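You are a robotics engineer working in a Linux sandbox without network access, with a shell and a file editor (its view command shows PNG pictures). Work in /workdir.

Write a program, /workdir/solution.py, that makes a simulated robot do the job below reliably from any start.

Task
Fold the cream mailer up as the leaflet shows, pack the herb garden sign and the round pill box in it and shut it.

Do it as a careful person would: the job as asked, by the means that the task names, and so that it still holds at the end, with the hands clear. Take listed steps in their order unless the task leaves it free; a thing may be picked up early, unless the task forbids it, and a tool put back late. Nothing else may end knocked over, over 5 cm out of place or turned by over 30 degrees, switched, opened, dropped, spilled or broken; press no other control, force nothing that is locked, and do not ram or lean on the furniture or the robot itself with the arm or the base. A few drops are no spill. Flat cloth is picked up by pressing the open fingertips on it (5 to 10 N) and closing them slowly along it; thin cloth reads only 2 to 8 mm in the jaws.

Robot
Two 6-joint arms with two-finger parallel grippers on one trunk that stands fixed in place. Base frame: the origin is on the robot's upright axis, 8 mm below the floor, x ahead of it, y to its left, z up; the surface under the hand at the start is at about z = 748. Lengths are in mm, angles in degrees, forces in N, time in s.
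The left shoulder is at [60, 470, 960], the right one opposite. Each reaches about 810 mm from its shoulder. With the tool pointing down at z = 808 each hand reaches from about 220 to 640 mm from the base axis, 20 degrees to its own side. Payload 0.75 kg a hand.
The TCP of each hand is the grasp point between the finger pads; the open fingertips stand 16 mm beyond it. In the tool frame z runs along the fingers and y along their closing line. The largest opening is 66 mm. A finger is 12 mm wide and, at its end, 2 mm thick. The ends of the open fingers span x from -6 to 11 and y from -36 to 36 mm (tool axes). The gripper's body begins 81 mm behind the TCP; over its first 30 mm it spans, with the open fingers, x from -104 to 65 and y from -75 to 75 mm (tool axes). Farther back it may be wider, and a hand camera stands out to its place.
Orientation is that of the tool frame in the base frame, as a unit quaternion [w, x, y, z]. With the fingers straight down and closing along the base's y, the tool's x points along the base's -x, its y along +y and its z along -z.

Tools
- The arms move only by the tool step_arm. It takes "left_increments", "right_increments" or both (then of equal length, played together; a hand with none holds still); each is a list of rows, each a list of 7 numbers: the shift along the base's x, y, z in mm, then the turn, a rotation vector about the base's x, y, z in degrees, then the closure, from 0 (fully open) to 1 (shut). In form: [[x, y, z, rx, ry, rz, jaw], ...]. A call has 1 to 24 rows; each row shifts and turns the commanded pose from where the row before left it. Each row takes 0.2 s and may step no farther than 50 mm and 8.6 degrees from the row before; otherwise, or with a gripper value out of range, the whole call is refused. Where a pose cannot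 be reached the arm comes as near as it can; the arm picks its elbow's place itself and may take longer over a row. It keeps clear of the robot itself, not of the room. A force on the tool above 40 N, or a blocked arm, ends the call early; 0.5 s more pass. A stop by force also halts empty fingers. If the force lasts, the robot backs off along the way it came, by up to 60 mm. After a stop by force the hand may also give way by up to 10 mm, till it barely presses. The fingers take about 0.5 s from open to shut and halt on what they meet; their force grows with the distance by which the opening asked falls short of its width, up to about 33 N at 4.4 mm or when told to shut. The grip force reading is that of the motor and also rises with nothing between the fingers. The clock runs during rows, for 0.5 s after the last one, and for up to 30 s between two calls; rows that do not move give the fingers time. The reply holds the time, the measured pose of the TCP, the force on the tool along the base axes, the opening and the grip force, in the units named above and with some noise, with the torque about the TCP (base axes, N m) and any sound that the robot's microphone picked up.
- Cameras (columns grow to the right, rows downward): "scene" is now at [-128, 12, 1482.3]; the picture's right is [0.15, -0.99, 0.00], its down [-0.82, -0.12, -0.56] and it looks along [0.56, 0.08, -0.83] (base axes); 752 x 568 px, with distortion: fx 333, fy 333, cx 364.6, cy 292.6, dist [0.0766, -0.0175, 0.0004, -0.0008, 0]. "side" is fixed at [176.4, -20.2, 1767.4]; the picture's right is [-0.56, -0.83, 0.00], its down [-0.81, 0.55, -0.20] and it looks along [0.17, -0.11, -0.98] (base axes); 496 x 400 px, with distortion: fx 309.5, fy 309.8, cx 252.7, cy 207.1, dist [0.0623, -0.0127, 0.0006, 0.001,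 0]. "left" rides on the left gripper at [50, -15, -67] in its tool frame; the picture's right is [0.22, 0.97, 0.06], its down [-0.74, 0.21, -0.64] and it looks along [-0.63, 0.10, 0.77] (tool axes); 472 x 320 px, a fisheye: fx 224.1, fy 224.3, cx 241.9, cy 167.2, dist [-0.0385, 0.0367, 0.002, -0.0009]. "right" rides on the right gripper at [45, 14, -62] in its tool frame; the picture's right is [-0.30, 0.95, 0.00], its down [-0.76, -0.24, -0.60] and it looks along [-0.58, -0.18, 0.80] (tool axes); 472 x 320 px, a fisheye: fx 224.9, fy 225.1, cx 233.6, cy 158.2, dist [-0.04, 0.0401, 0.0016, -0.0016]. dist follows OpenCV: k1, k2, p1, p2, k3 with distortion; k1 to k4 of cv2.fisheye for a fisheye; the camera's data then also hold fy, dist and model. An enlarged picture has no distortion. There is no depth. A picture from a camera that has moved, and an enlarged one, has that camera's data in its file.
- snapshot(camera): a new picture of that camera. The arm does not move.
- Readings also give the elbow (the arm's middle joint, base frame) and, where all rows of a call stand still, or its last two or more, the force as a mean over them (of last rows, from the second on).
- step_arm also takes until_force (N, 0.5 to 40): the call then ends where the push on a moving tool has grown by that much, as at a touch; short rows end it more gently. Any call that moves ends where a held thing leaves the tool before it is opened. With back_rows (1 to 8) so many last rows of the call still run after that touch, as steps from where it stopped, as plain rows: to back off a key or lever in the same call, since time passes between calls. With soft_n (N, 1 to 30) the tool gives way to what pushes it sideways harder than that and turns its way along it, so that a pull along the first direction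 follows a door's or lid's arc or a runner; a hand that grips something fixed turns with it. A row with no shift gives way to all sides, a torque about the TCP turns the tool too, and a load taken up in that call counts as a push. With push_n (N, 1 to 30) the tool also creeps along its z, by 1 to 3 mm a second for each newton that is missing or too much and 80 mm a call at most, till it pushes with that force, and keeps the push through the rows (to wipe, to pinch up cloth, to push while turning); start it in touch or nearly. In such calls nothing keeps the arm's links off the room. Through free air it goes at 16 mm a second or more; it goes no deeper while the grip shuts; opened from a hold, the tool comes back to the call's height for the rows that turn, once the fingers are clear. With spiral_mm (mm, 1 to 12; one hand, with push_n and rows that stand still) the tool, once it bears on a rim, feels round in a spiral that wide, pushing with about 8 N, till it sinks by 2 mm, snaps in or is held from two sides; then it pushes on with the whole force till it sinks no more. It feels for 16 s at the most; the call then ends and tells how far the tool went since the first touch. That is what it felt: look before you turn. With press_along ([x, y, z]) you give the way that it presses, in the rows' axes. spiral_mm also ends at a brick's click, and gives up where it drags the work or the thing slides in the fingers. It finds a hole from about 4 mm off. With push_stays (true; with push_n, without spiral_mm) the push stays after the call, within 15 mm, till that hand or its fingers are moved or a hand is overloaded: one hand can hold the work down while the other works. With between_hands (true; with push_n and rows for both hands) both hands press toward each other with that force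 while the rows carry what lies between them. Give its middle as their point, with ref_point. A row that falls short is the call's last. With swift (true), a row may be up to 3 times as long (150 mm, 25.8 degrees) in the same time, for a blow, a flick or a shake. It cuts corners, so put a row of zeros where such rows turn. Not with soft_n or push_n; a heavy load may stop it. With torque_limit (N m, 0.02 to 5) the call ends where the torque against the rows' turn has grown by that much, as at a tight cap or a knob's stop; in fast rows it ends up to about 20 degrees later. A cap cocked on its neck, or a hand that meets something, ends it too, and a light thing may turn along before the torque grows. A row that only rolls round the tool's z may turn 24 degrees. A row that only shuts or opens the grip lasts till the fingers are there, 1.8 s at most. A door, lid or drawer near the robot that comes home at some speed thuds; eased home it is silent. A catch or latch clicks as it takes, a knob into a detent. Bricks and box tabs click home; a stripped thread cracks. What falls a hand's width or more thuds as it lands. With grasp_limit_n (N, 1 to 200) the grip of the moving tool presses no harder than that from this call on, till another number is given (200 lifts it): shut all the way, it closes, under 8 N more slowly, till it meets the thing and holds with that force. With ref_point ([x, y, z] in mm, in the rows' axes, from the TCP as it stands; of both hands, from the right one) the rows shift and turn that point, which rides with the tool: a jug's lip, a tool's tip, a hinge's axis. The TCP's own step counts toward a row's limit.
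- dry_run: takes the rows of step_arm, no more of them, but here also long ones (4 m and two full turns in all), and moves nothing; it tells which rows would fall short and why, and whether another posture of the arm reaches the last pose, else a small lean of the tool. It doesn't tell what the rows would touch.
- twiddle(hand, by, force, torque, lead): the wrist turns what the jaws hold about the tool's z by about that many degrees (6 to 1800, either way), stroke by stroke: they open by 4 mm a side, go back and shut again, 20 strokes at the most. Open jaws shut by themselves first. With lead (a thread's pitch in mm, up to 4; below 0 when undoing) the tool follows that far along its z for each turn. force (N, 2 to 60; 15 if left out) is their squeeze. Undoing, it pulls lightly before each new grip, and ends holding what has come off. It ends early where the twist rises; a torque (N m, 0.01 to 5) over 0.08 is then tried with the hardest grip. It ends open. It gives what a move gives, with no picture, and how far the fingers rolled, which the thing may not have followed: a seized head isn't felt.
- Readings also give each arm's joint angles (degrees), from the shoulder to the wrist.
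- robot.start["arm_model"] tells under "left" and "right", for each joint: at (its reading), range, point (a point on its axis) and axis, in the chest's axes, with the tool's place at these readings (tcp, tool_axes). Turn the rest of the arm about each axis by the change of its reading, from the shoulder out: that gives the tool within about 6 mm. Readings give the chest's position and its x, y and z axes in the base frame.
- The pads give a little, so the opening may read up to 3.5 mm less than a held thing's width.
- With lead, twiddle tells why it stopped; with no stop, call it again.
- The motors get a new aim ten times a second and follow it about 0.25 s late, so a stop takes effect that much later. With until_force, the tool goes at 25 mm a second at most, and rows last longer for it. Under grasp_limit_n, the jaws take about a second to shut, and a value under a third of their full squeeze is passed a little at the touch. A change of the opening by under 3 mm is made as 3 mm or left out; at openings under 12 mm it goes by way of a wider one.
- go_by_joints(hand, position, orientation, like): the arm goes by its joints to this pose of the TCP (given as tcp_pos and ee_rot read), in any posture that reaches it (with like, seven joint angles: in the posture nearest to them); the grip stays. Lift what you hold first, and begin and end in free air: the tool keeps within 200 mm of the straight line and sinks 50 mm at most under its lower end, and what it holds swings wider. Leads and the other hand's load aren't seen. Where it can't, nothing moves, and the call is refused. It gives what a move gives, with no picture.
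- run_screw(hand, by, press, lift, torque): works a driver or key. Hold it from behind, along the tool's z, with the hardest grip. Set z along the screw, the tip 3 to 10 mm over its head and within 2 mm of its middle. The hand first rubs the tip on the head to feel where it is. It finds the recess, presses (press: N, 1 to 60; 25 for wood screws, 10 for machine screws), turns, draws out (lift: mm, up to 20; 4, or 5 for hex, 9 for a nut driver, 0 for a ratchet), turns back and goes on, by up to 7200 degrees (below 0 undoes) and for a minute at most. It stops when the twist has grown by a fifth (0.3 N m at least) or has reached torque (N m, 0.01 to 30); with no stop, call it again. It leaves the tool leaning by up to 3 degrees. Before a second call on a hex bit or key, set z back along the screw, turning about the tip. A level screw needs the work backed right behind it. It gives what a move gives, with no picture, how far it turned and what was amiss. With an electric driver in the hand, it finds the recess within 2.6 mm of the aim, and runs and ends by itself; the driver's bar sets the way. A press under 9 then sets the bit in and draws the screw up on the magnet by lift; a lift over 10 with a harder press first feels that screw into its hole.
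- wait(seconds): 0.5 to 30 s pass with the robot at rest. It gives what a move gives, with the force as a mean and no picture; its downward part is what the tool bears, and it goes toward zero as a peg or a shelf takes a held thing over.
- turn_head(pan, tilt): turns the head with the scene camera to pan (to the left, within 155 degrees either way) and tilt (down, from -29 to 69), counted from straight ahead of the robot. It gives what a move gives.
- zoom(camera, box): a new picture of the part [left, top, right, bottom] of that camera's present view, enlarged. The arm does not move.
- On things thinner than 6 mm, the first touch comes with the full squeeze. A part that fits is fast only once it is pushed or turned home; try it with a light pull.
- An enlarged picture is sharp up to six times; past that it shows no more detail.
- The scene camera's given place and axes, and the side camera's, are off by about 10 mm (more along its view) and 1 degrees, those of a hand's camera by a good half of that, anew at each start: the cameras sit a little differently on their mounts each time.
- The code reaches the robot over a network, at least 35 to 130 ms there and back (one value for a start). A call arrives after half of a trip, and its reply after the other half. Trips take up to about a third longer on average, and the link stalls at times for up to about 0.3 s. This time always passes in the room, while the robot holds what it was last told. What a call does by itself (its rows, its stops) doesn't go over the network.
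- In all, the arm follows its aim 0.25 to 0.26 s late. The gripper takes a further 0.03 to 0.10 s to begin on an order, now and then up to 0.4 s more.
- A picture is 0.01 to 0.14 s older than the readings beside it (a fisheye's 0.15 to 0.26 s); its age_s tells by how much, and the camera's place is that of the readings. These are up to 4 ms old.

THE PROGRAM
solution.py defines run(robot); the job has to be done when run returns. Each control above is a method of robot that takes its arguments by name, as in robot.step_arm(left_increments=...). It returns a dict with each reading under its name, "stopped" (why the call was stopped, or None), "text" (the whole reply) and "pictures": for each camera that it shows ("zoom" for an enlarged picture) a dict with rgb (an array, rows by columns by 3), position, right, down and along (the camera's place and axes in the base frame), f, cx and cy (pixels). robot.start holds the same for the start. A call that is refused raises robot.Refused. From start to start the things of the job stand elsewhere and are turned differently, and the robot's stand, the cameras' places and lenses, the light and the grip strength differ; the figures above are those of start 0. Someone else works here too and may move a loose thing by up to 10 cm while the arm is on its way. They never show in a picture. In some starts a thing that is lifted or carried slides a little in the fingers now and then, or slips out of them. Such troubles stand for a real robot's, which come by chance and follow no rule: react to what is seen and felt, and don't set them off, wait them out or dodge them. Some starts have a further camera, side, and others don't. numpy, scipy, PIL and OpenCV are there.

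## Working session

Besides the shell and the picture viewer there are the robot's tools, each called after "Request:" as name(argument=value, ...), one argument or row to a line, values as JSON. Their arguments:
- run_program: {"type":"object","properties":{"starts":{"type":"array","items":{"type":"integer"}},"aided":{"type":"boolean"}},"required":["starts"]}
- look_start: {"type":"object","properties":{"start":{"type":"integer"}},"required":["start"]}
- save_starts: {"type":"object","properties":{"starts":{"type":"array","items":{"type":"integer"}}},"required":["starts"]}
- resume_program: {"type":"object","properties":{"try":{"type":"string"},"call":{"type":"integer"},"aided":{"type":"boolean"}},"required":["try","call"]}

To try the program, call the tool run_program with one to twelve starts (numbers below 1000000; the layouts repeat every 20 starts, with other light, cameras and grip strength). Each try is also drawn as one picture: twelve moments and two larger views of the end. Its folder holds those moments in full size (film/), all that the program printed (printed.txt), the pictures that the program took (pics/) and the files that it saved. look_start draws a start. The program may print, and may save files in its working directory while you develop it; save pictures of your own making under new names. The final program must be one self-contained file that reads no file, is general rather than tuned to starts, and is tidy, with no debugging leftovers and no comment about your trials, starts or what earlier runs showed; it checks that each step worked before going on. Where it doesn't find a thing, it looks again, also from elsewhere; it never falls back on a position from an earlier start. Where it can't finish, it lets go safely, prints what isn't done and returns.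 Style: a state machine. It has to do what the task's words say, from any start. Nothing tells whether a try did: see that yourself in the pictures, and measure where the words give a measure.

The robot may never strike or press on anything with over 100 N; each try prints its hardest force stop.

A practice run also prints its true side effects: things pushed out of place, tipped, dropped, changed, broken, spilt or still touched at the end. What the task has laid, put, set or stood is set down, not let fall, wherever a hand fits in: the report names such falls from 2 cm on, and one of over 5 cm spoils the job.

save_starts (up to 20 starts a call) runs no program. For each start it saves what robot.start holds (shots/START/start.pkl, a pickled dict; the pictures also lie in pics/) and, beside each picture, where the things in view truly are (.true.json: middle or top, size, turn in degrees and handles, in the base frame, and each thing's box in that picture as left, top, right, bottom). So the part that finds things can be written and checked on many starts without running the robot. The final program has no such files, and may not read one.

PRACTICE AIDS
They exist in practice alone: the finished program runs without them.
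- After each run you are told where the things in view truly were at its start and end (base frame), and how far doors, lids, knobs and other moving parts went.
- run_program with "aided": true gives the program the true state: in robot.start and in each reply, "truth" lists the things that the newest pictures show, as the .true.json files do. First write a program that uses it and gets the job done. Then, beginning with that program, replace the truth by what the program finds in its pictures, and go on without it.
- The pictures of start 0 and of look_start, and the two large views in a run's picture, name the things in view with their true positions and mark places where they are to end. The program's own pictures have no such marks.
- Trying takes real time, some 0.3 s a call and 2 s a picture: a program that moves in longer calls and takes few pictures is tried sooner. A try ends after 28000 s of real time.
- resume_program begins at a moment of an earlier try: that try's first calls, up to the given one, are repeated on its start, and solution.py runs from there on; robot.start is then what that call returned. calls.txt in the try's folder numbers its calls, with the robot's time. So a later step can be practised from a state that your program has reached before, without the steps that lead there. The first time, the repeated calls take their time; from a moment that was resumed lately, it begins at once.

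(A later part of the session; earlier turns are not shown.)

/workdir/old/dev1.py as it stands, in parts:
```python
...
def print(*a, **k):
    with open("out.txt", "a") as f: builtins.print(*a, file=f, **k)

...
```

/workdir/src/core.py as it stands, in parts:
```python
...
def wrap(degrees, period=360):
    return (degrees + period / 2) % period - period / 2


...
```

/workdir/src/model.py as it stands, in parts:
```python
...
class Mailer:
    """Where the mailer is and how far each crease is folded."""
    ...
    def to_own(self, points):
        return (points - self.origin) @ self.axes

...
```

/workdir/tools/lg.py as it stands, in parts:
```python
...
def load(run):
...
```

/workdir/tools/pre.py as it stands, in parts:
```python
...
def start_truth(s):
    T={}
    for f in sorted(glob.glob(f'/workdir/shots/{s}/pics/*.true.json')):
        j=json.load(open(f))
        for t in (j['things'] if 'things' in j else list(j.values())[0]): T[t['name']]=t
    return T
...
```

```bash
cd /workdir && cat src/fold.py exp/seq.py tools/mk.py tools/pre.py tools/v.sh
```

```text
# ----------------------------------------------------------------------------
# Folding. Card springs back by about half, so a flap that has to stay is
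# folded far past its place.
# ----------------------------------------------------------------------------


def slide(left, right, x, y, yaw):
    """Drag the card over the table with a fingertip on each side flap."""
    mailer, hands = left.mailer, (left, right)
    R = lean(100, 35, 90)
    spot = vec(0, -150, CARD + 3)

    def both(height, force=NO_FORCE):
        return {hand.name: [hand.at(spot + EZ * height, R, force=force)] for hand in hands}

    left.rig.move(both(60))
    left.rig.move(both(10), free=True)
    left.rig.move(both(0, -EZ * 5), 4)
    start, goal = np.r_[mailer.origin[:2], mailer.yaw], vec(x, y, yaw)
    paths = {hand.name: [] for hand in hands}
    for share in steps(0, 1, 8):
        mailer.origin[0], mailer.origin[1], mailer.yaw = start + (goal - start) * share
        for name, path in both(0, -EZ * 5).items():
            paths[name] += path
    left.rig.move(paths, 12)
    left.rig.move({hand.name: hand.way_home(60) for hand in hands}, 40)


def scoop(hand, holder, edge, outward, hinge, axis, R, pad, rest, top, preload, moment):
    """Lift a flat edge by friction: a fingertip on the table presses against it and follows it round its crease."""
    edge, outward, hinge = vec(*edge, 1), vec(*outward, 0), vec(*hinge, 1)
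    lift = moment / np.linalg.norm(np.cross(edge - hinge, axis))

    def lifted(a, push=0.0, off=0.0):
        swing = turn(axis, a)
        force = swing @ (EZ * lift * min(1, a / 10) - outward * push) if push else NO_FORCE
        return hand.at(hinge + swing @ (edge + outward * off - hinge), R, OPEN, pad, force)

    before = edge + outward * 9
    hand.go(hand.at(before + EZ * 70, R, OPEN, pad), hand.at(before + EZ * 12, R, OPEN, pad), free=True)
    hand.go(hand.at(before, R, OPEN, pad, -EZ * 2), hand.at(edge, R, OPEN, pad, -EZ * 2), speed=4)
    brace = vec(outward[0], -outward[1], 0) * preload * 0.7
    hand.rig.move({holder.name: [holder.here(force=brace - EZ * 22)],
                   hand.name: [hand.at(edge, R, OPEN, pad, -outward * preload - EZ * 2)] * 2})
    hand.go(*[lifted(a, preload) for a in steps(0, top, 9)], speed=20)
    hand.rig.peek('lift')
    hand.rig.move({holder.name: [holder.here(force=-EZ * 20)],
                   hand.name: [lifted(a, preload / 2) for a in steps(top, top / 2, 4)] + [lifted(top / 2, off=18)]}, 15)


def hold_for_lid(left):
    left.press(-28, 22, lean(90, 42, 90))


def start_back_wall(left, right):
    scoop(right, left, (204, -103), (0.94, -0.34), (54, -103), -EY, lean(160, 6, 70), -1, 0, 52, 7, 240)
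    right.home()


def behind_lid(right, a, r, y, push=0.0, tilt=50):
    return right.at((54 + r * cosd(a), y, r * sind(a)), lean(95, tilt, 90), force=push * vec(-sind(a), 0, cosd(a)))


def lift_lid(right, top):
    """Go under the tuck flap's corner and carry it round the back wall's crease."""
    corner = on_panel("tuck", 236, -72, **right.mailer.angles)
    rest = atan2d(corner[2], corner[0] - 54)
    entry = max(2.0, rest - 10)
    tilt = np.interp(entry, (2, 10), (44, 50))
    right.go(right.at((200, -190, 130), lean(95, tilt, 90)), behind_lid(right, entry + 4, 184, -150, tilt=tilt),
             behind_lid(right, entry + 2, 184, -95, tilt=tilt), free=True)
    right.go(behind_lid(right, entry, 184, -84, tilt=tilt), behind_lid(right, entry, 184, -64, tilt=tilt),
             behind_lid(right, entry + 6, 182, -50), speed=8)
    right.rig.peek('under')
    right.go(*[behind_lid(right, a, 180, -50) for a in steps(entry + 6, top, 10)], speed=20)


def leave_lid(right, top, rest):
    right.go(*[behind_lid(right, a, 180, -52) for a in steps(top, rest - 12, 5)], behind_lid(right, rest - 12, 190, -170), speed=25)
    right.home()


def raise_back_wall(left, right):
    lift_lid(right, 98)
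    right.rig.peek('up')
    leave_lid(right, 98, 42)


def set_back_wall(left, right):
    left.go(left.here(), left.here((-10, -30, 40)))
    left.press(0, -175, lean(100, 35, 100), above=40)
    lift_lid(right, 100)
    over = [behind_lid(right, 110, 165, -50), behind_lid(right, 120, 145, -48), behind_lid(right, 130, 125, -45, 2)]
    right.go(*over, speed=20)
    right.rig.peek('over')
    right.go(behind_lid(right, 133, 90, -30, 2, 35), behind_lid(right, 135, 64, -15, 4, 35), speed=15)
    right.go(right.at((4, -15, 37), lean(95, 35, 90), force=(-4.5, 0, -13)), speed=6)
    right.rig.peek('press')
    right.go(behind_lid(right, 135, 60, -15, 2, 35),
             behind_lid(right, 133, 90, -30, 0, 35), *over[::-1], speed=18)
    leave_lid(right, 110, 78)


def start_front_wall(left, right):
    left.press(-15, -70, lean(84, 40, 84), 58)
    scoop(right, left, (-115, 22), (-1, 0), (-54, 22), EY, lean(60, 15, 90), 1, 0, 40, 11, 200)
    right.go(right.here(EZ * 30))


def raise_front_wall(left, right):
    def under(a, r, push=0.0):
        R = lean(np.interp(a, (50, 110), (20, 5)), np.interp(a, (50, 110), (18, 23)), np.interp(a, (70, 130), (90, 115)))
        way = min(a + 12, 160) if a > 120 else a
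        return right.at((-54 - r * cosd(a), 55, 2 + r * sind(a)), R, 33, 1, push * vec(sind(way), 0, cosd(way)))

    def at_edge(a, push=0.0, off=0.0):
        point = (-54 - 61 * cosd(a) + 3 - off, 55, max(1, 61 * sind(a) - 10))
        return right.at(point, lean(20, 18, 90), 33, 1, push * vec(1, 0, 0.4))

    rest = right.mailer.angles["front"]
    left.go(left.here(), left.here((0, -25, 20)))
    left.press(12, -152, lean(90, 38, 90), above=20)
    right.go(right.at((-124, 55, 50), lean(20, 18, 90), 33, 1), right.at((-124, 55, 12), lean(20, 18, 90), 33, 1), speed=12, free=True)
    right.go(at_edge(rest, off=12), at_edge(rest), at_edge(rest + 4, 5), *[at_edge(a, 5) for a in steps(rest + 4, 70, 5)], speed=8)
    right.rig.peek('edge')
    right.go(*[under(a, 51, 4) for a in steps(70, 135, 6)], speed=12)
    right.rig.peek('over')
    right.go(under(147, 53, 14), speed=6)
    right.rig.peek('press')
    right.go(*[under(a, 50) for a in steps(147, 70, 7)], right.at((-85, 50, 110), lean(20, 18, 90), 33, 1), speed=15)
    right.home()


# For each ear: its angle, the hand's lean (bearing, tilt) and the opening of the jaws.
EAR_WAYS = {"back": ((-40, 95, 40, 56), (45, 90, 40, 56), (90, 80, 28, 56), (120, 62, 17, 50), (165, 25, 14, 40)),
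            "front": ((-40, 85, 40, 0), (45, 90, 38, 0), (90, 100, 27, 0), (120, 125, 20, 0), (165, 150, 14, 0))}


def fold_ear(hand, wall):
    """Sweep an ear round its crease with one fingertip, low down so that its wall does not tip."""
    ways = np.array(EAR_WAYS[wall], float).T
    x = {"back": 66, "front": -66}[wall]

    def finger(point, a):
        toward, tilt, gap = (np.interp(a, ways[0], w) for w in ways[1:])
        return hand.at(point, lean(toward, tilt, 90), gap, -1)

    def behind(a):
        ear = "right %s ear" % wall
        return finger(on_panel(ear, x, -121, -3, **{wall: hand.mailer.angles[wall], ear: a}), a)

    outside = vec(x * 1.35, -122, 12)
    hand.go(finger(outside + (0, -70, 50), -40), finger(outside + (0, -25, 4), -40), free=True)
    hand.go(finger(outside, -40), *[behind(a) for a in steps(-15, 90, 7)], speed=10)
    hand.rig.peek(wall + ' ear')
    hand.go(*[behind(a) for a in steps(90, 170, 7)], speed=10)
    hand.rig.peek(wall + ' ear')
    hand.go(*[behind(a) for a in steps(170, 65, 7)], finger((x / 2.5, -160, 50), 45), speed=18)


ACROSS = lean(0, 17, 180)


def hold_floor(hand):
    """Press on the floor with one finger, the jaws astride this hand's own side wall."""
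    spot = vec(3, -60, CARD + 1)
    hand.go(hand.at((-30, -150, 120), ACROSS, OPEN, -1), hand.at(spot + EZ * 95, ACROSS, OPEN, -1),
            hand.at(spot + EZ * 12, ACROSS, OPEN, -1), free=True)
    hand.go(hand.at(spot, ACROSS, OPEN, -1), hand.at(spot, ACROSS, OPEN, -1, -EZ * 20), speed=5)


def leave_box(hand):
    x, y, _ = hand.tip()
    gap = OPEN * (1 - hand.arm.jaw)
    hand.go(hand.here(), hand.here(EZ * 20), hand.at((x - 3, y, 95), ACROSS, gap), hand.at((-25, -200, 130), ACROSS, gap))
    hand.home()


def start_side(hand, holder):
    R, preload = lean(90, 6, 180), 7
    hand.go(hand.at((0, -224, 80), R, OPEN, 1), hand.at((0, -224, 13), R, OPEN, 1), free=True)
    hand.go(hand.at((0, -222, 1), R, OPEN, 1, -EZ * 2), hand.at((0, -213.7, 1), R, OPEN, 1, -EZ * 2), speed=4)
    hand.rig.move({holder.name: [holder.here(force=(0, preload / 2, -20))],
                   hand.name: [hand.at((0, -213.7, 1), R, OPEN, 1, (0, preload, -2))]})
    hand.go(*[hand.at((0, y, z), R, OPEN, 1, (0, preload * share, 1.5)) for y, z, share in (
        (-213, 8, 1), (-211, 17, 1), (-207, 27, 1), (-200, 37, 0.8), (-191, 46, 0.6), (-180, 53, 0.5))])
    hand.rig.peek('lift')
    hand.rig.move({holder.name: [holder.here(force=-EZ * 20)],
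                   hand.name: [hand.at((0, y, z), R, OPEN, 1) for y, z in ((-195, 46), (-207, 35), (-225, 30), (-230, 70))]}, 15)


def behind_side(hand, a, r, R, push=0.0):
    return hand.at((0, -88.2 - r * cosd(a), MID + r * sind(a)), R, force=push * vec(0, sind(a), cosd(a)))


def raise_side(hand):
    R = lean(90, 42, 90)
    hand.go(hand.at((0, -250, 70), R), hand.at((0, -230, 12), R), free=True)
    hand.go(hand.at((0, -217, 4), R), hand.at((0, -198, 4), R),
            *[behind_side(hand, a, r, R, 1) for a, r in ((8, 105), (16, 98), (25, 88), (35, 75), (48, 60))], speed=8)
    hand.rig.peek('under')
    hand.go(*[behind_side(hand, a, 54, R, 2.5) for a in steps(48, 88, 5)], speed=10)
    hand.rig.peek('raise')
    hand.go(*[behind_side(hand, a, 56, R) for a in steps(88, 40, 3)], hand.at((0, -190, 45), R), speed=20)


def crease_top(hand):
    """Bend the stiff crease on top of the outer wall, with the strip beyond it clamped in the jaws."""
    def at_crease(a, tilt, gap, back=0.0, out=0.0):
        R = turn(EX, tilt) @ lean(0, 8, 180)
        point = on_panel("right outer", -15, -149.2, MID, right_outer=a) - R[:, 2] * back
        return hand.at(point, R, gap, force=out * vec(0, -sind(a), -cosd(a)))

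    rest = hand.mailer.angles[hand.name + " outer"]
    hand.go(hand.here((0, -20, 30)), at_crease(rest, 15, OPEN, 85), at_crease(rest, 15, OPEN, 10), free=True)
    hand.go(at_crease(rest + 5, 15, 45), at_crease(65, 15, 14), speed=8)
    hand.go(at_crease(72, 15, 0), at_crease(72, 15, 0))
    hand.rig.peek('clamp')
    hand.go(*[at_crease(a, tilt, 0, back, 2.5) for a, tilt, back in steps(vec(72, 15, 0), vec(5, -12, 1.5), 10)])
    hand.rig.peek('crease')
    hand.go(*[at_crease(a, tilt, 0, 1.5) for a, tilt in steps(vec(5, -12), vec(40, 0), 5)])
    hand.go(at_crease(40, 0, 40, 2), at_crease(40, 0, 40, 2), at_crease(40, 5, 40, 80))


def right_walls(hand):
    """Pull the front and back walls upright by pressing on the sloping edges of both ears."""
    R = lean(90, 52, 90)

    def on_ears(wall, force=0.0, rise=0.0):
        x, y, z = on_panel("right back ear", 105.3, -119.7, MID, back=wall, right_back_ear=88)
        return hand.at((0, y + 14, z - 5 + rise), R, min(OPEN, 2 * x - 16), force=-EZ * force)

    hand.go(hand.at((0, -130, 110), R, OPEN), on_ears(66, rise=22), free=True)
    hand.go(on_ears(66), on_ears(66, 7), on_ears(66, 7), speed=6)
    hand.rig.peek('ears')
    hand.go(*[on_ears(wall, 7 + (wall - 68) / 5) for wall in steps(68, 91, 8)])
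    hand.rig.peek('ears')


def astride(hand, outer, inner, inward=0.0, down=0.0):
    """A waypoint with one fingertip outside the side wall and one inside, each given as (y, z)."""
    (y, z), (dy, dz) = np.add(outer, inner) / 2, np.subtract(inner, outer)
    R = turn(EX, atan2d(dz, dy)) @ lean(0, np.interp(y, (-140, -100), (8, 15)), 180)
    return hand.at((np.interp(z, (20, 50), (-3, -8)), y, z), R, min(OPEN, np.hypot(dy, dz)), force=(0, inward, -down))


def roll_side(hand):
    """The outer finger stands the outer wall up while the inner finger rolls the inner wall down."""
    hand.go(astride(hand, (-225, 110), (-161, 126)), astride(hand, (-223, 68), (-159, 85)), free=True)
    hand.go(astride(hand, (-163, 58), (-100, 76), 1), astride(hand, (-133, 46), (-70, 65), 1.5), speed=10)
    hand.rig.peek('raise')
    hand.go(astride(hand, (-116, 47), (-58, 65), 2), astride(hand, (-102, 50), (-52, 64), 2),
            astride(hand, (-89, 52), (-48, 60), 2.5, 1), speed=7)
    hand.rig.peek('over')
    hand.go(astride(hand, (-89, 40), (-50, 40), 1, 2), astride(hand, (-90, 17), (-56, 17)), speed=7)
    hand.rig.peek('low')
    hand.go(*[astride(hand, (-90, z), (y, z)) for y, z in steps(vec(-56, 17), vec(-82, 23), 7)],
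            astride(hand, (-86, 23), (-86, 23)), grasp_limit_n=24)
    hand.rig.peek('pinch')
    hand.go(astride(hand, (-86, 23), (-86, 23)), astride(hand, (-86, 16), (-86, 16), 0, 10), speed=4, grasp_limit_n=10)
    hand.rig.peek('press')
    hand.go(*[astride(hand, (-99, z), (-73, z)) for z in (20, 20, 80)], speed=15, grasp_limit_n=200)
    press_ridge(hand)


def press_ridge(hand, force=20):
    def over(z, down=0.0):
        return hand.at((-4, -84, z), lean(25, 19, 180), 4, force=-EZ * down)

    hand.go(over(90), over(76), free=True)
    hand.go(over(65), over(63, force), speed=5)
    hand.rig.peek('ridge')


def hold_front(hand, y, tilt):
    """Clamp the front wall and bear down on it."""
    def finger(x, z, gap, aside=0.0, force=0.0):
        return hand.at((x, y - aside, z), lean(90, tilt, 90), gap, -1, -EZ * force)

    hand.go(finger(-60, 120, OPEN, y + 200), finger(-65, 90, OPEN, 20), finger(-44, 75, OPEN), free=True)
    hand.go(finger(-44, 47, OPEN), *[finger(x, 47, gap) for x, gap in steps(vec(-44, OPEN), vec(-54, 0), 6)], finger(-54, 47, 0),
            finger(-54, 47, 0, force=18), speed=12)


def leave_front(hand):
    hand.go(hand.here(), hand.here(gap=30), hand.here(-EX * 8, 50), hand.here(-EX * 22, OPEN), hand.here((-22, 0, 30), OPEN),
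            hand.here((-50, -30, 45), OPEN), hand.at((-80, -250, 150), lean(90, 20, 90), OPEN))


def fold_tuck(hand, top=122):
    """Clamp the tuck flap's end and twist it about its crease."""
    lid = hand.mailer.angles["lid"]

    def grip(a, gap=0.0, out=0.0):
        point = on_panel("tuck", 256, -50 - out, MID, back=90, lid=lid, tuck=a)
        return hand.at(point, turn(-EY, lid + a) @ lean(90, 82, -90), gap)

    turning = [hand.at((10, -260, 200), lean(90, tilt, yaw), 50) for tilt, yaw in ((40, 45), (60, -20))]
    hand.go(*turning, grip(0, 50, 130), grip(0, 50, 40), free=True)
    hand.go(grip(0, 50), grip(0, 15), grip(0), grip(0), speed=15)
    hand.rig.peek('clamp')
    hand.go(*[grip(a) for a in steps(0, top, 18)])
    hand.rig.peek('tuck')
    hand.go(*[grip(a) for a in steps(top, 68, 8)], grip(68, 25), grip(68, 25), grip(68, 25, 110), turning[0])
    hand.home()


def fold_wing(hand):
    """Sweep a wing round with the near finger, then squeeze it flat against the lid, the far finger behind the lid."""
    R, lid = lean(90, 62, 90), hand.mailer.angles["lid"]

    def behind(a, push=0.0):
        point = on_panel("right wing", 170, -117, -3, back=90, lid=lid, right_wing=a)
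        return hand.at(point, R, OPEN, 1, push * vec(-cosd(a), sind(a), 0))

    def squeeze(gap):
        return hand.at(on_panel("lid", 170, -50, 4, back=90, lid=lid), R, gap)

    hand.go(hand.at((75, -200, 135), R, OPEN, 1), hand.at((75, -140, 118), R, OPEN, 1), free=True)
    hand.go(behind(-25), *[behind(a, 1.5) for a in steps(-10, 50, 5)], speed=10)
    hand.rig.peek('wing')
    hand.go(*[behind(a, 1.5) for a in steps(50, 130, 7)], speed=10)
    hand.rig.peek('wing')
    hand.go(*[squeeze(gap) for gap in steps(OPEN, 7, 6)], squeeze(7))
    hand.rig.peek('squeeze')
    hand.go(squeeze(35), squeeze(OPEN), *[behind(a) for a in steps(135, 75, 4)], hand.at((15, -190, 130), R, OPEN, 1), speed=18)
    hand.home()


def shut_lid(hand):
    """The near finger keeps the tuck flap bent while the far finger brings the lid down."""
    def roof(lid, tuck, force=0.0, off=0.0, y=-12):
        swing = turn(EY, 60 - max(lid, 20))
        point = on_panel("tuck", 252, y, -1 - off, back=90, lid=lid, tuck=tuck) + swing @ EZ * 3
        return hand.at(point, swing @ lean(90, 48, 90), 62, 1, force * swing @ vec(0.5, 0, -0.85))

    def on_lid(lid, s, force):
        point = on_panel("lid", 115 + s, -10, -3, back=90, lid=lid)
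        return hand.at(point, lean(90, 48, 90), OPEN, -1, -EZ * force)

    lid, tuck = hand.mailer.angles["lid"], hand.mailer.angles["tuck"]
    hand.go(roof(lid, tuck, 0, 25, -170), roof(lid, tuck, 0, 25), roof(lid, tuck, 0, 12), free=True)
    hand.go(*[roof(*state) for state in steps(vec(lid, tuck, 0), vec(20, 112, 5), 6)], speed=8)
    hand.rig.peek('roof')
    hand.go(*[roof(a, 114, 5) for a in steps(20, 54, 8)], speed=10)
    hand.rig.peek('entry')
    hand.go(*[roof(*state, 5) for state in steps(vec(54, 114), vec(67, 108), 5)], speed=10)
    hand.rig.peek('in')
    hand.go(on_lid(70, 56, 6), *[on_lid(a, 58, 8) for a in steps(70, 90, 6)], speed=6)
    hand.rig.peek('down')
    hand.go(hand.here(), hand.here(EZ * 40))
    hand.home()

def run(robot):
    g,L,R=setup(robot)
    def s_align(): slide(L,R,350,-20,-15); g.look()
    def need(n,a):
        if g.mailer.angles[n]<a: raise Trouble(n)
    def s_back0(): g.skip=['back']; hold_for_lid(L); start_back_wall(L,R); g.look(back=8); need('back',3)
    def s_back1(): g.skip=['back']; raise_back_wall(L,R); g.look(back=42); need('back',30)
    def s_back(): g.skip=['back']; set_back_wall(L,R); L.home(); g.look(back=71); need('back',65)
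    def s_move(): slide(L,R,390,-30,0); g.look()
    def s_front0(): g.skip=['front']; start_front_wall(L,R); g.look(front=20); need('front',6)
    def s_front(): g.skip=['front']; raise_front_wall(L,R); L.home(); g.look(front=71)
    def ears(H,O):
        O.press(0,-118,lean(90,40,90)); g.look()
        for w in ('back','front'): g.skip=[H.name+' '+w+' ear']; fold_ear(H,w); g.look(**{H.name+'_'+w+'_ear':78})
        g.skip=[]; g.move({h.name:h.way_home(60) for h in (H,O)},40)
    def s_rears(): ears(R,L)
    def s_lears(): ears(L,R)
    def side0(H,O):
        g.look(); g.skip=[H.name+' outer']; start_side(H,O); g.look(); raise_side(H); g.look(**{H.name+'_outer':43,H.name+'_inner':25}); need(H.name+' outer',25)
    def s_rside(): hold_floor(L); side0(R,L)
    def s_walls(): g.skip=[]; leave_box(L); g.look(); g.skip=['left front ear','left back ear']; right_walls(L); g.look(front=91,back=91); need('front',82); need('back',82)
    def s_rroll(): g.skip=['right outer','right front ear','right back ear','left front ear','left back ear']; roll_side(R); L.go(L.here(),L.here((0,-20,40))); L.home(); g.look(right_outer=90,right_top=90,right_inner=90); need('right outer',85)
    def s_lside(): side0(L,R)
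    def s_lroll(): g.skip=['left outer','left front ear','left back ear']; roll_side(L); leave_box(L); leave_box(R); g.look(left_outer=90,left_top=90,left_inner=90)
    def s_tuck(): g.skip=['front','tuck']; hold_front(L,-22,45); g.look(); fold_tuck(R); leave_front(L); g.look(tuck=62)
    def wing(H,O): g.skip=['front',H.name+' wing']; hold_front(O,40,32); g.look(); fold_wing(H); leave_front(O); g.look(**{H.name+'_wing':88}); need(H.name+' wing',80)
    def s_rwing(): wing(R,L)
    def s_lwing(): wing(L,R)
    def s_shut(): g.skip=['lid']; shut_lid(R); g.look()
    def s_end(): pass
    def s_x(): g.skip=['left outer']; crease_top(L); g.look(); g.mark('lroll'); s_lroll()
    def s_xend(): pass
    S={k[2:]:v for k,v in sorted(((k,v) for k,v in locals().items() if k.startswith('s_')),key=lambda kv:kv[1].__code__.co_firstlineno)}; N=list(S)
    try:
        for n in N[N.index(FIRST):N.index(LAST)+1]: g.mark(n); S[n]()
        g.mark(N[N.index(LAST)+1])
    except Trouble as e: say('TROUBLE',e); g.peek('trouble')
# mk.py exp/file.py first last [run]  -> solution.py running stages first..last (resuming from that run's mark)
import sys,pickle,base64,zlib
sys.path.insert(0,'/workdir/tools'); from lg import load
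s=''.join(open('/workdir/src/'+f+'.py').read() for f in('core','model','arm','rig','fold','geom','dev'))
s+='\nFIRST,LAST=%r,%r\n'%tuple(sys.argv[2:4])
if len(sys.argv)>4:
    st=[r for r in load(sys.argv[4]) if (r['n']==int(sys.argv[5]) if len(sys.argv)>5 else r['call']=='mark' and r['tag'] in (sys.argv[2],'end'))][0]['state']; print('resume call',st['n'])
    s+='\nimport base64,zlib\nSTATE=pickle.loads(zlib.decompress(base64.b64decode(%r)))\n'%base64.b64encode(zlib.compress(pickle.dumps(st)))
else: s+='\nSTATE=None\n'
s+=open(sys.argv[1]).read()
compile(s,'solution.py','exec'); open('/workdir/solution.py','w').write(s)
import sys; sys.path[:0]=['/workdir/tools']
for _f in('core','model','vision','arm','rig','geom'): exec(open(f'/workdir/src/{_f}.py').read())
from lg import load; from mont import mont
import pickle
np.set_printoptions(precision=2,suppress=True,linewidth=200)
import json,glob,time
def start_truth(s):
    T={}
    for f in sorted(glob.glob(f'/workdir/shots/{s}/pics/*.true.json')):
        j=json.load(open(f))
        for t in (j['things'] if 'things' in j else list(j.values())[0]): T[t['name']]=t
    return T
def draw(pic,m,text=''):
    im=np.ascontiguousarray(pic.rgb[:,:,::-1]); e=seen_edges(m.angles,m.to_own(pic.p))
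    for (u,v),c in zip(pic.project(m.to_room(e.points)),e.is_cut):
        if abs(u)<9999 and abs(v)<9999: cv2.circle(im,(int(u*16),int(v*16)),20,(255,255,0) if c else (0,0,255),-1,cv2.LINE_AA,4)
    cv2.putText(im,text,(4,22),0,0.7,(0,255,255),2); return im
#!/bin/bash
# v.sh cols width [sel..] : newest run
cd /workdir; d=$(ls -d runs/* | tail -1); grep -v "^[0-9]* go " $d/out.txt | cut -c1-200; tail -5 $d/printed.txt; python3 tools/show.py $(basename $d) "$@"
```

```bash
cd /workdir && cat src/geom.py tools/pv.py tools/lg.py tools/show.py tools/tr.py tools/mont.py && cat tmp/fit.py
```

```text
# dev only: collision model
def _box(x,y,z): return np.array([(a,b,c) for c in z for a in x for b in y],float)
def hand_parts(hand,width):
    P={}
    for s in (1,-1):
        w=width/2
        sec=lambda z,x0,x1,t:[(x,s*y,z) for x in (x0,x1) for y in (w,w+t)]
        n='+' if s>0 else '-'
        P['tip'+n]=np.array(sec(16,-1,9,2.5)+sec(-14,-12,17.5,14),float)
        P['fing'+n]=np.array(sec(-14,-12,17.5,14)+sec(-40,-22,25,23),float)
        P['root'+n]=np.array(sec(-40,-27,29,24)+sec(-78,-27,29,24),float)
    P['rail']=_box((-21,30),(-76,76),(-78,-107))
    P['body']=_box((-35,30),(-28,28),(-107,-200))
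    P['arm']=_box((-75,-20),(-15,15),(-110,-140))
    P['d405']=_box((-120,-70),(-22,22),(-93,-140))
    c=vec(50,-15,-67) if hand=='left' else vec(45,14,-62)
    P['cube']=_box((-10,22),(-16,16),(6,-26))+c
    return P
def _fill(b,step=5):
    n=[max(2,int(np.linalg.norm(b[7]-b[7-k])/step)+1) for k in (4,2,1)]
    u,v,w=[a.ravel() for a in np.meshgrid(*[np.linspace(0,1,k) for k in n],indexing='ij')]
    keep=(u%1==0)|(v%1==0)|(w%1==0); u,v,w=u[keep,None],v[keep,None],w[keep,None]
    return sum(b[4*i+2*j+k]*(u if i else 1-u)*(v if j else 1-v)*(w if k else 1-w) for i in (0,1) for j in (0,1) for k in (0,1))
_HP={}
def hand_points(hand,p,R,width):
    k=(hand,round(width))
    if k not in _HP:
        P={n:_fill(b) for n,b in hand_parts(hand,width).items()}
        _HP[k]=(np.vstack(list(P.values())),np.array([n for n,v in P.items() for _ in v]))
    pts,names=_HP[k]
    return pts@R.T+p,names
def _sdf(o):
    im=np.zeros((560,560),np.uint8); cv2.fillPoly(im,[np.int32(np.round((o+280)*8))],1,shift=3)
    return cv2.distanceTransform(1-im,cv2.DIST_L2,5)
_SDF={n:_sdf(v[3]) for n,v in PANELS.items()}
def clearance(hand,p,R,width,C,M,angles,skip=()):
    """{thing:(mm,hand part)}"""
    pts,names=hand_points(hand,p,R,width); q=(pts-C)@M; out={}
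    def put(n,d): i=np.argmin(d); out[n]=(round(float(d[i])),str(names[i]))
    for n,(Rp,t) in folded(angles).items():
        if n in skip: continue
        if abs(Rp[2,2])>0.9995 and abs((Rp@vec(*PANELS[n][3].mean(0),MID)+t)[2])<4: continue
        l=(q-t)@Rp; ij=np.clip(np.round(l[:,:2]+280).astype(int),0,559)
        put(n,np.hypot(_SDF[n][ij[:,1],ij[:,0]],np.maximum(abs(l[:,2]-MID)-MID,0)))
    put('table',np.where(np.char.startswith(names,'tip'),99,q[:,2]-CARD))
    put('slab',np.where((pts[:,0]<165)&(pts[:,2]<833),-1,np.hypot(np.maximum(pts[:,0]-165,0),np.maximum(pts[:,2]-833,0))))
    return out
def hands_gap(a,b):
    from scipy.spatial import cKDTree
    pa,na=hand_points('left',*a); pb,nb=hand_points('right',*b)
    d,j=cKDTree(pb[::3]).query(pa[::3]); i=np.argmin(d)
    return round(float(d[i])),str(na[::3][i])+'/'+str(nb[::3][j[i]])
def joint_trouble(hand,p,R):
    q,reach=arm_joints(hand,p,R); t=[]
    if reach>590: t.append('reach %d'%reach)
    if q[1]>66: t.append('shoulder %d'%q[1])
    if not 14<q[4]<121: t.append('pitch %d'%q[4])
    if abs(q[3])>168: t.append('forearm %d'%q[3])
    if abs(q[5])>168: t.append('roll %d'%q[5])
    return t
def true_angles(T):
    A={}
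    for n,t in T.items():
        if 'now' in t: A[n.replace('lid wing','wing').replace('wall top','top').replace(' wall','').replace(' flap','')]=t['now']
    return A
# offline preview of solution.py (no physics)
import os,sys,pickle,numpy as np
os.chdir('/workdir/tmp')
if os.path.exists('out.txt'): os.remove('out.txt')
src=open('/workdir/solution.py').read(); G={}; exec(src,G); G['PREVIEW']=True; G['SRC']=src.split('\n')
start=pickle.load(open('/workdir/shots/6/start.pkl','rb'))
G['DevRig'].log=lambda *a:None
class Fake:
    start=start
    def step_arm(s,**k):
        r=dict(text='t:',stopped=None)
        for h,a in RIG[0][0].arms.items():
            p,R=a.to_read(*a.aim); q=G['Rotation'].from_matrix(R).as_quat()
            r.update({h+'_tcp_pos':p,h+'_ee_rot':[q[3],*q[:3]],h+'_contact_force':[0,0,0],h+'_grip_width':66*(1-a.jaw),h+'_grasp_force':0})
        return r
RIG=[]; su=G['setup']
G['setup']=lambda r:(RIG.append(su(r)),RIG[0])[1]
G['run'](Fake())
print(''.join(l for l in open('out.txt') if '??' in l))
import pickle,glob
def load(run):
    d=glob.glob(f'/workdir/runs/{int(run):03d}_*')[0] if str(run).isdigit() else f'/workdir/runs/{run}'
    out=[]
    with open(d+'/log.pkl','rb') as f:
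        while True:
            try: out.append(pickle.load(f))
            except EOFError: break
    return out
# show.py run cols width [n ...]  -> tmp/m.png
import sys,cv2,numpy as np,os
sys.path.insert(0,'/workdir/tools')
from lg import load; from mont import mont
if os.path.exists('/workdir/tmp/m.png'): os.remove('/workdir/tmp/m.png')
L=load(sys.argv[1]); sel=sys.argv[4:]
ims=[]
for r in L:
    if r.get('pictures') and (not sel or str(r['n']) in sel or r['tag'] in sel):
        for k,p in r['pictures'].items():
            im=np.ascontiguousarray(p['rgb'][:,:,::-1]); im=(255*(im/255.)**0.75).astype(np.uint8); cv2.putText(im,f"{r['n']} {r['tag']}",(4,22),0,0.8,(0,255,255),2); ims.append(im)
print(len(ims)); mont(ims,'/workdir/tmp/m.png',int(sys.argv[2]),int(sys.argv[3]))
# tr.py RUN [from to]: tip positions in the mailer frame per call
exec(open('/workdir/tools/pre.py').read())
np.set_printoptions(precision=1)
a,b=(int(x) for x in sys.argv[2:4]) if len(sys.argv)>2 else (0,9999)
for r in load(sys.argv[1]):
    if r['call']!='step_arm' or not a<=r['n']<=b: continue
    m=r['state']['mailer']; M=turn(EZ,m['yaw'])
    for h in HANDS:
        if h+'_increments' not in r['args']: continue
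        A=Arm.__new__(Arm); A.__dict__.update(r['state'][h]); p,R=A.pose
        print(r['n'],h[0],'tip',(p+R@vec(3.5,0,16)-m['origin'])@M,'miss',A.miss()[:3]@M,'push',A.push@M,'F',A.force@M,'w',A.width,'reach %.0f'%arm_joints(h,p,R)[1])
import sys, cv2, numpy as np
def mont(files, out, cols=3, w=500, label=True):
    ims=[]
    for f in files:
        im=cv2.imread(f) if isinstance(f,str) else f
        h=int(im.shape[0]*w/im.shape[1]); im=cv2.resize(im,(w,h),interpolation=cv2.INTER_AREA if w<im.shape[1] else cv2.INTER_CUBIC)
        if label and isinstance(f,str): cv2.putText(im,f.split('/')[-1][:-4],(4,14),0,0.5,(0,255,255),1)
        ims.append(im)
    H=max(i.shape[0] for i in ims)
    ims=[np.pad(i,((0,H-i.shape[0]),(0,0),(0,0))) for i in ims]
    while len(ims)%cols: ims.append(np.zeros_like(ims[0]))
    cv2.imwrite(out,np.vstack([np.hstack(ims[i:i+cols]) for i in range(0,len(ims),cols)]))
if __name__=='__main__':
    mont(sys.argv[4:],sys.argv[1],int(sys.argv[2]),int(sys.argv[3]))
exec(open('/workdir/src/core.py').read())
import pickle
np.set_printoptions(precision=2,suppress=True,linewidth=200)
out=pickle.load(open('tmp/cal.pkl','rb'))
def jac(h,p,R):
    q,_=arm_joints(h,p,R); S=vec(60,470*SIDE[h],960); W=turn(EZ,q[0]); y=W@EY
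    el=S+W@turn(EY,q[1]+UPPER_BEND)@EZ*UPPER_ARM; F=W@turn(EY,q[1]+q[2]); w=p-R[:,2]*WRIST_TO_TCP
    ax=np.array([EZ,y,y,F[:,2],F@turn(EZ,q[3])@EY,R[:,2]]); pt=np.array([S,S,el,w,w,w])
    return np.vstack([np.cross(ax,p-pt).T*np.pi/180,ax.T]),ax,pt,q
if __name__=='__main__':
 for run,DD in out.items():
  for h in HANDS:
    D=[d for d in DD if d['h']==h and d['inl']>130 and d['res']<0.3]
    for d in D:
        d['J'],ax,pt,d['qq']=jac(h,d['p'],d['R'])
        coms=[((pt[1]+pt[2])/2,0.9,1),((pt[2]+pt[3])/2,0.75,2),(d['p']-d['R'][:,2]*105-d['R'][:,0]*12,0.75,5)]
        d['tg']=np.array([sum(np.cross(c-pt[j],-EZ*9.81*m)@ax[j] for c,m,k in coms if j<=k) for j in range(6)])/1000
        d['tf']=d['J'][:3].T@d['F']*180/np.pi/1000+d['J'][3:].T@d['T']
    for name,use in [('mount+q',range(12)),('+base',range(15)),('+grav',range(21)),('+sgn',range(27)),('+fric',range(33)),('q+sgn',[*range(12),*range(21,27)]),('q+base+sgn',[*range(15),*range(21,27)])]:
        use=list(use)
        def f(u):
            x=np.zeros(33); x[use]=u; o=[]
            for d in D:
                e=d['J']@(x[6:12]+x[15:21]*d['tg']+x[21:27]*np.tanh(d['tg']/0.03)+x[27:33]*d['tf']); dR=from_rotvec(e[3:]); R=dR@d['R']; p=d['p']+e[:3]+x[12:15]
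                # tool pose from camera
                Rm=from_rotvec(x[3:6])@d['R'].T@d['R0']; pm=d['R'].T@(d['p0']-d['p'])+x[:3]
                Rt=d['Rc']@Rm.T; pt=d['pc']-Rt@pm
                o.append(np.r_[pt-p,3*rotvec(Rt@R.T)])
            return np.r_[np.ravel(o),x[:3]/8,x[3:6]/1,x[6:12]/5,x[12:15]/20,x[15:]/2]
        r=least_squares(f,np.zeros(len(use)),loss='soft_l1'); e=r.fun[:-33].reshape(-1,6)
        print(run[4:],h[0],len(D),name,'rms',np.sqrt((e**2).mean(0))/[1,1,1,3,3,3],r.x if name in('+fric','mount+q') else '')
```

```bash
cd /workdir && ls runs | tail -5 && ls exp tmp | head -100 && cat tmp/t1.py && cat shots/6/pics/000_scene.true.json | head -c 2500
```

```text
045_start6
046_start6
047_start6
048_start6
049_start6
exp:
seq.py

tmp:
cal.pkl
feat.py
fit.py
fit2.py
fit3.py
g.py
g2.py
jm.pkl
jm.py
jm2.py
jm3.py
lay.py
m.png
m2.png
out.txt
ov.py
pnp.py
q.py
sing.py
t1.py
top.py
exec(open('/workdir/tools/pre.py').read())
for d in sorted(glob.glob('/workdir/shots/*'),key=lambda d:int(d.split('/')[-1])):
    s=int(d.split('/')[-1]); st=pickle.load(open(d+'/start.pkl','rb')); T=start_truth(s)['cream mailer']
    t0=time.time(); pic=Picture(st['pictures']['scene']); m=Mailer((340,0,742))
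    search_mailer(pic,m,240,180,12); search_mailer(pic,m,16,6,4); q=fit_mailer(pic,m)
    print(s,m.origin-T['centre'],round(m.yaw-T['yaw']-90,1),round(q,2),round(time.time()-t0,1),end=' | ' if s%2==0 else '\n')
{"time_s": 0.0, "things": [{"name": "cream mailer", "centre": [364.0, 24.0, 747.0], "size": [176.0, 108.0, 3.0], "yaw": -91.0, "tilt": 0, "foot_top_z": [745.0, 748.0], "box": [313, 265, 382, 300]}, {"name": "herb garden sign", "centre": [541.0, -395.0, 753.0], "size": [79.0, 46.0, 17.0], "yaw": -17.0, "tilt": 0, "foot_top_z": [745.0, 762.0], "box": [478, 213, 497, 238]}, {"name": "cream mailer inside", "top": [368.0, 24.0, 748.0], "size": [132.0, 81.0], "yaw": -91.0}, {"name": "round pill box", "centre": [308.0, 338.0, 753.0], "size": [49.0, 49.0, 16.0], "yaw": 50.0, "tilt": 0, "foot_top_z": [745.0, 761.0], "box": [209, 294, 232, 314]}, {"name": "cream mailer left wall top", "centre": [366.0, 177.0, 747.0], "moves": "turns", "axis": [1.0, -0.01, 0.0], "pivot": [366.0, 173.0, 747.0], "now": 0.0, "shut_open": [90.0, 0.0], "box": [286, 268, 292, 300]}, {"name": "cream mailer left outer wall", "centre": [366.0, 143.0, 747.0], "moves": "turns", "axis": [1.0, -0.01, 0.0], "pivot": [365.0, 112.0, 747.0], "now": -0.0, "shut_open": [90.0, 0.0], "box": [288, 266, 315, 302]}, {"name": "cream mailer left inner wall", "centre": [367.0, 210.0, 747.0], "handles": [[367.0, 232.0, 747.0]], "moves": "turns", "axis": [1.0, -0.01, 0.0], "pivot": [367.0, 180.0, 747.0], "now": 0.0, "shut_open": [90.0, 0.0], "box": [262, 268, 290, 301]}, {"name": "cream mailer left back ear", "centre": [449.0, 131.0, 747.0], "handles": [[445.0, 150.0, 747.0]], "moves": "turns", "axis": [1.0, -0.01, 0.0], "pivot": [451.0, 108.0, 747.0], "now": 0.0, "shut_open": [90.0, 0.0], "box": [298, 250, 317, 266]},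 {"name": "cream mailer left front ear", "centre": [283.0, 134.0, 747.0], "handles": [[287.0, 152.0, 747.0]], "moves": "turns", "axis": [1.0, -0.01, 0.0], "pivot": [280.0, 110.0, 747.0], "now": -0.0, "shut_open": [90.0, 0.0], "box": [293, 301, 314, 321]}, {"name": "cream mailer left lid wing", "centre": [533.0, 121.0, 747.0], "handles": [[544.0, 142.0, 747.0]], "moves": "turns", "axis": [1.0, -0.01, 0.0], "pivot": [531.0, 98.0, 747.0], "now": 0.0, "shut_open": [90.0, 0.0], "box": [303, 224, 322, 249]}, {"name": "cream mailer back wall", "centre": [449.0, 23.0, 747.0], "moves": "turns", "axis": [-0.01, -1.0, 0.0], "pivot": [418.0, 23.0, 747.0], "now": -0.0, "shut_open": [90.0, 0.0], "box": [316, 248, 379, 267]}, {"name": "cream mailer front wall", "centre": [280.0, 25.0, 747.0], "moves": "turns", "axis": [0.01, 1.0, 0.0], "pivot": [310.0, 25.0, 747.0], "now": 0.0, "shut_open": [90.0, 0.0], "box": [3
```

```bash
cd /workdir && cat > tmp/lay2.py <<'E'
exec(open('/workdir/tools/pre.py').read())
np.set_printoptions(precision=0)
for s in range(20):
    T=start_truth(s); m=T['cream mailer']; M=Mailer(m['centre'],m['yaw']+90)
    st=pickle.load(open(f'/workdir/shots/{s}/start.pkl','rb'))
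    o=[f"{s:2d} M {m['centre'][0]:.0f},{m['centre'][1]:.0f} z{m['foot_top_z'][0]:.0f} yaw {wrap(M.yaw):.0f}"]
    for n in ('herb garden sign','round pill box'):
        t=T.get(n)
        o.append(n[:5]+' '+('-' if not t else f"{t['centre'][0]:.0f},{t['centre'][1]:.0f} y{t['yaw']:.0f} {t['size'][0]:.0f}x{t['size'][1]:.0f}x{t['size'][2]:.0f} own{M.to_own(np.array(t['centre']))[:2]}"))
    print(' | '.join(o),'| head',st['head pan, tilt'] if 'head pan, tilt' in st else [k for k in st if 'head' in k],'side' in st['pictures'], [n for n in T if 'mailer' not in n and n not in('herb garden sign','round pill box')])
E
python3 tmp/lay2.py; python3 tools/mont.py tmp/m.png 3 500 shots/{0,7,9,11,14,18}/pics/000_scene.png
```

```text
 0 M 312,-114 z748 yaw 3 | herb  484,-354 y-8 84x48x17 own[ 159. -249.] | round 296,233 y-1 52x52x16 own[  2. 347.] | head [8.6, 55.7] True []
 1 M 327,98 z746 yaw 8 | herb  393,-237 y133 78x45x15 own[  19. -341.] | round 349,385 y-35 48x48x17 own[ 62. 281.] | head [5.8, 61.6] True []
 2 M 334,-67 z737 yaw 1 | herb  341,222 y158 75x43x16 own[ 12. 289.] | round 309,-355 y-82 53x53x17 own[ -30. -288.] | head [1.7, 67.3] True []
 3 M 374,68 z742 yaw 12 | herb  464,-240 y-119 82x47x17 own[  24. -320.] | round 532,322 y115 52x52x18 own[207. 216.] | head [-10.1, 43.9] True []
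 4 M 295,-36 z745 yaw 14 | herb  317,-338 y-151 78x45x17 own[ -52. -298.] | round 447,217 y14 53x53x16 own[209. 209.] | head [-4.2, 52.2] True []
 5 M 348,54 z741 yaw 4 | herb  432,-274 y37 77x45x15 own[  61. -333.] | round 316,391 y17 49x49x18 own[ -8. 338.] | head [12.3, 67.7] True []
 6 M 364,24 z745 yaw -1 | herb  541,-395 y-17 79x46x17 own[ 184. -416.] | round 308,338 y50 49x49x16 own[-61. 313.] | head [-3.5, 57.0] True []
 7 M 231,-102 z737 yaw 0 | herb  241,-360 y136 78x45x16 own[  10. -258.] | round 318,206 y26 50x50x16 own[ 87. 308.] | head [1.6, 68.8] True []
 8 M 330,90 z738 yaw 12 | herb  333,-326 y-92 84x49x17 own[ -84. -408.] | round 467,314 y60 50x50x16 own[181. 191.] | head [-1.2, 65.6] True []
 9 M 368,-142 z750 yaw -20 | herb  341,-405 y-99 80x46x16 own[  65. -256.] | round 490,153 y-146 52x52x17 own[ 14. 319.] | head [-6.7, 64.0] True []
10 M 336,-87 z733 yaw 1 | herb  434,-348 y14 76x44x17 own[  93. -263.] | round 302,262 y-135 54x54x17 own[-28. 350.] | head [7.7, 54.4] True []
11 M 382,-139 z749 yaw -29 | herb  352,-384 y-61 82x47x15 own[  93. -229.] | round 359,175 y-25 51x51x19 own[-172.  263.] | head [-14.0, 54.7] True []
12 M 308,-34 z734 yaw -3 | herb  308,-362 y-67 79x45x16 own[  17. -328.] | round 340,257 y104 49x49x17 own[ 17. 292.] | head [-17.4, 59.2] True []
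13 M 275,88 z732 yaw -11 | herb  244,-260 y-37 75x43x16 own[  36. -348.] | round 378,342 y65 50x50x17 own[ 53. 269.] | head [-5.7, 58.6] True []
14 M 339,142 z732 yaw -3 | herb  334,-219 y-175 81x47x15 own[  14. -361.] | round 245,439 y33 49x49x16 own[-109.  292.] | head [17.6, 68.8] True []
15 M 312,28 z736 yaw -35 | herb  345,-277 y-70 84x48x15 own[ 202. -231.] | round 307,318 y-139 48x48x16 own[-170.  235.] | head [4.5, 52.6] True []
16 M 374,13 z749 yaw -26 | herb  459,-272 y-152 84x49x16 own[ 201. -219.] | round 418,285 y3 47x47x18 own[-80. 264.] | head [2.7, 51.7] True []
17 M 383,-79 z745 yaw -20 | herb  389,247 y40 80x46x17 own[-106.  308.] | round 481,-340 y-87 52x52x17 own[ 181. -212.] | head [-9.6, 51.7] True []
18 M 324,131 z733 yaw 50 | herb  312,-209 y13 74x43x17 own[-268. -209.] | round 326,382 y-167 55x55x18 own[194. 160.] | head [9.3, 66.3] True []
19 M 261,-113 z731 yaw -4 | herb  289,-440 y104 82x47x16 own[  51. -324.] | round 362,179 y-169 51x51x16 own[ 80. 298.] | head [-22.1, 66.4] True []
```

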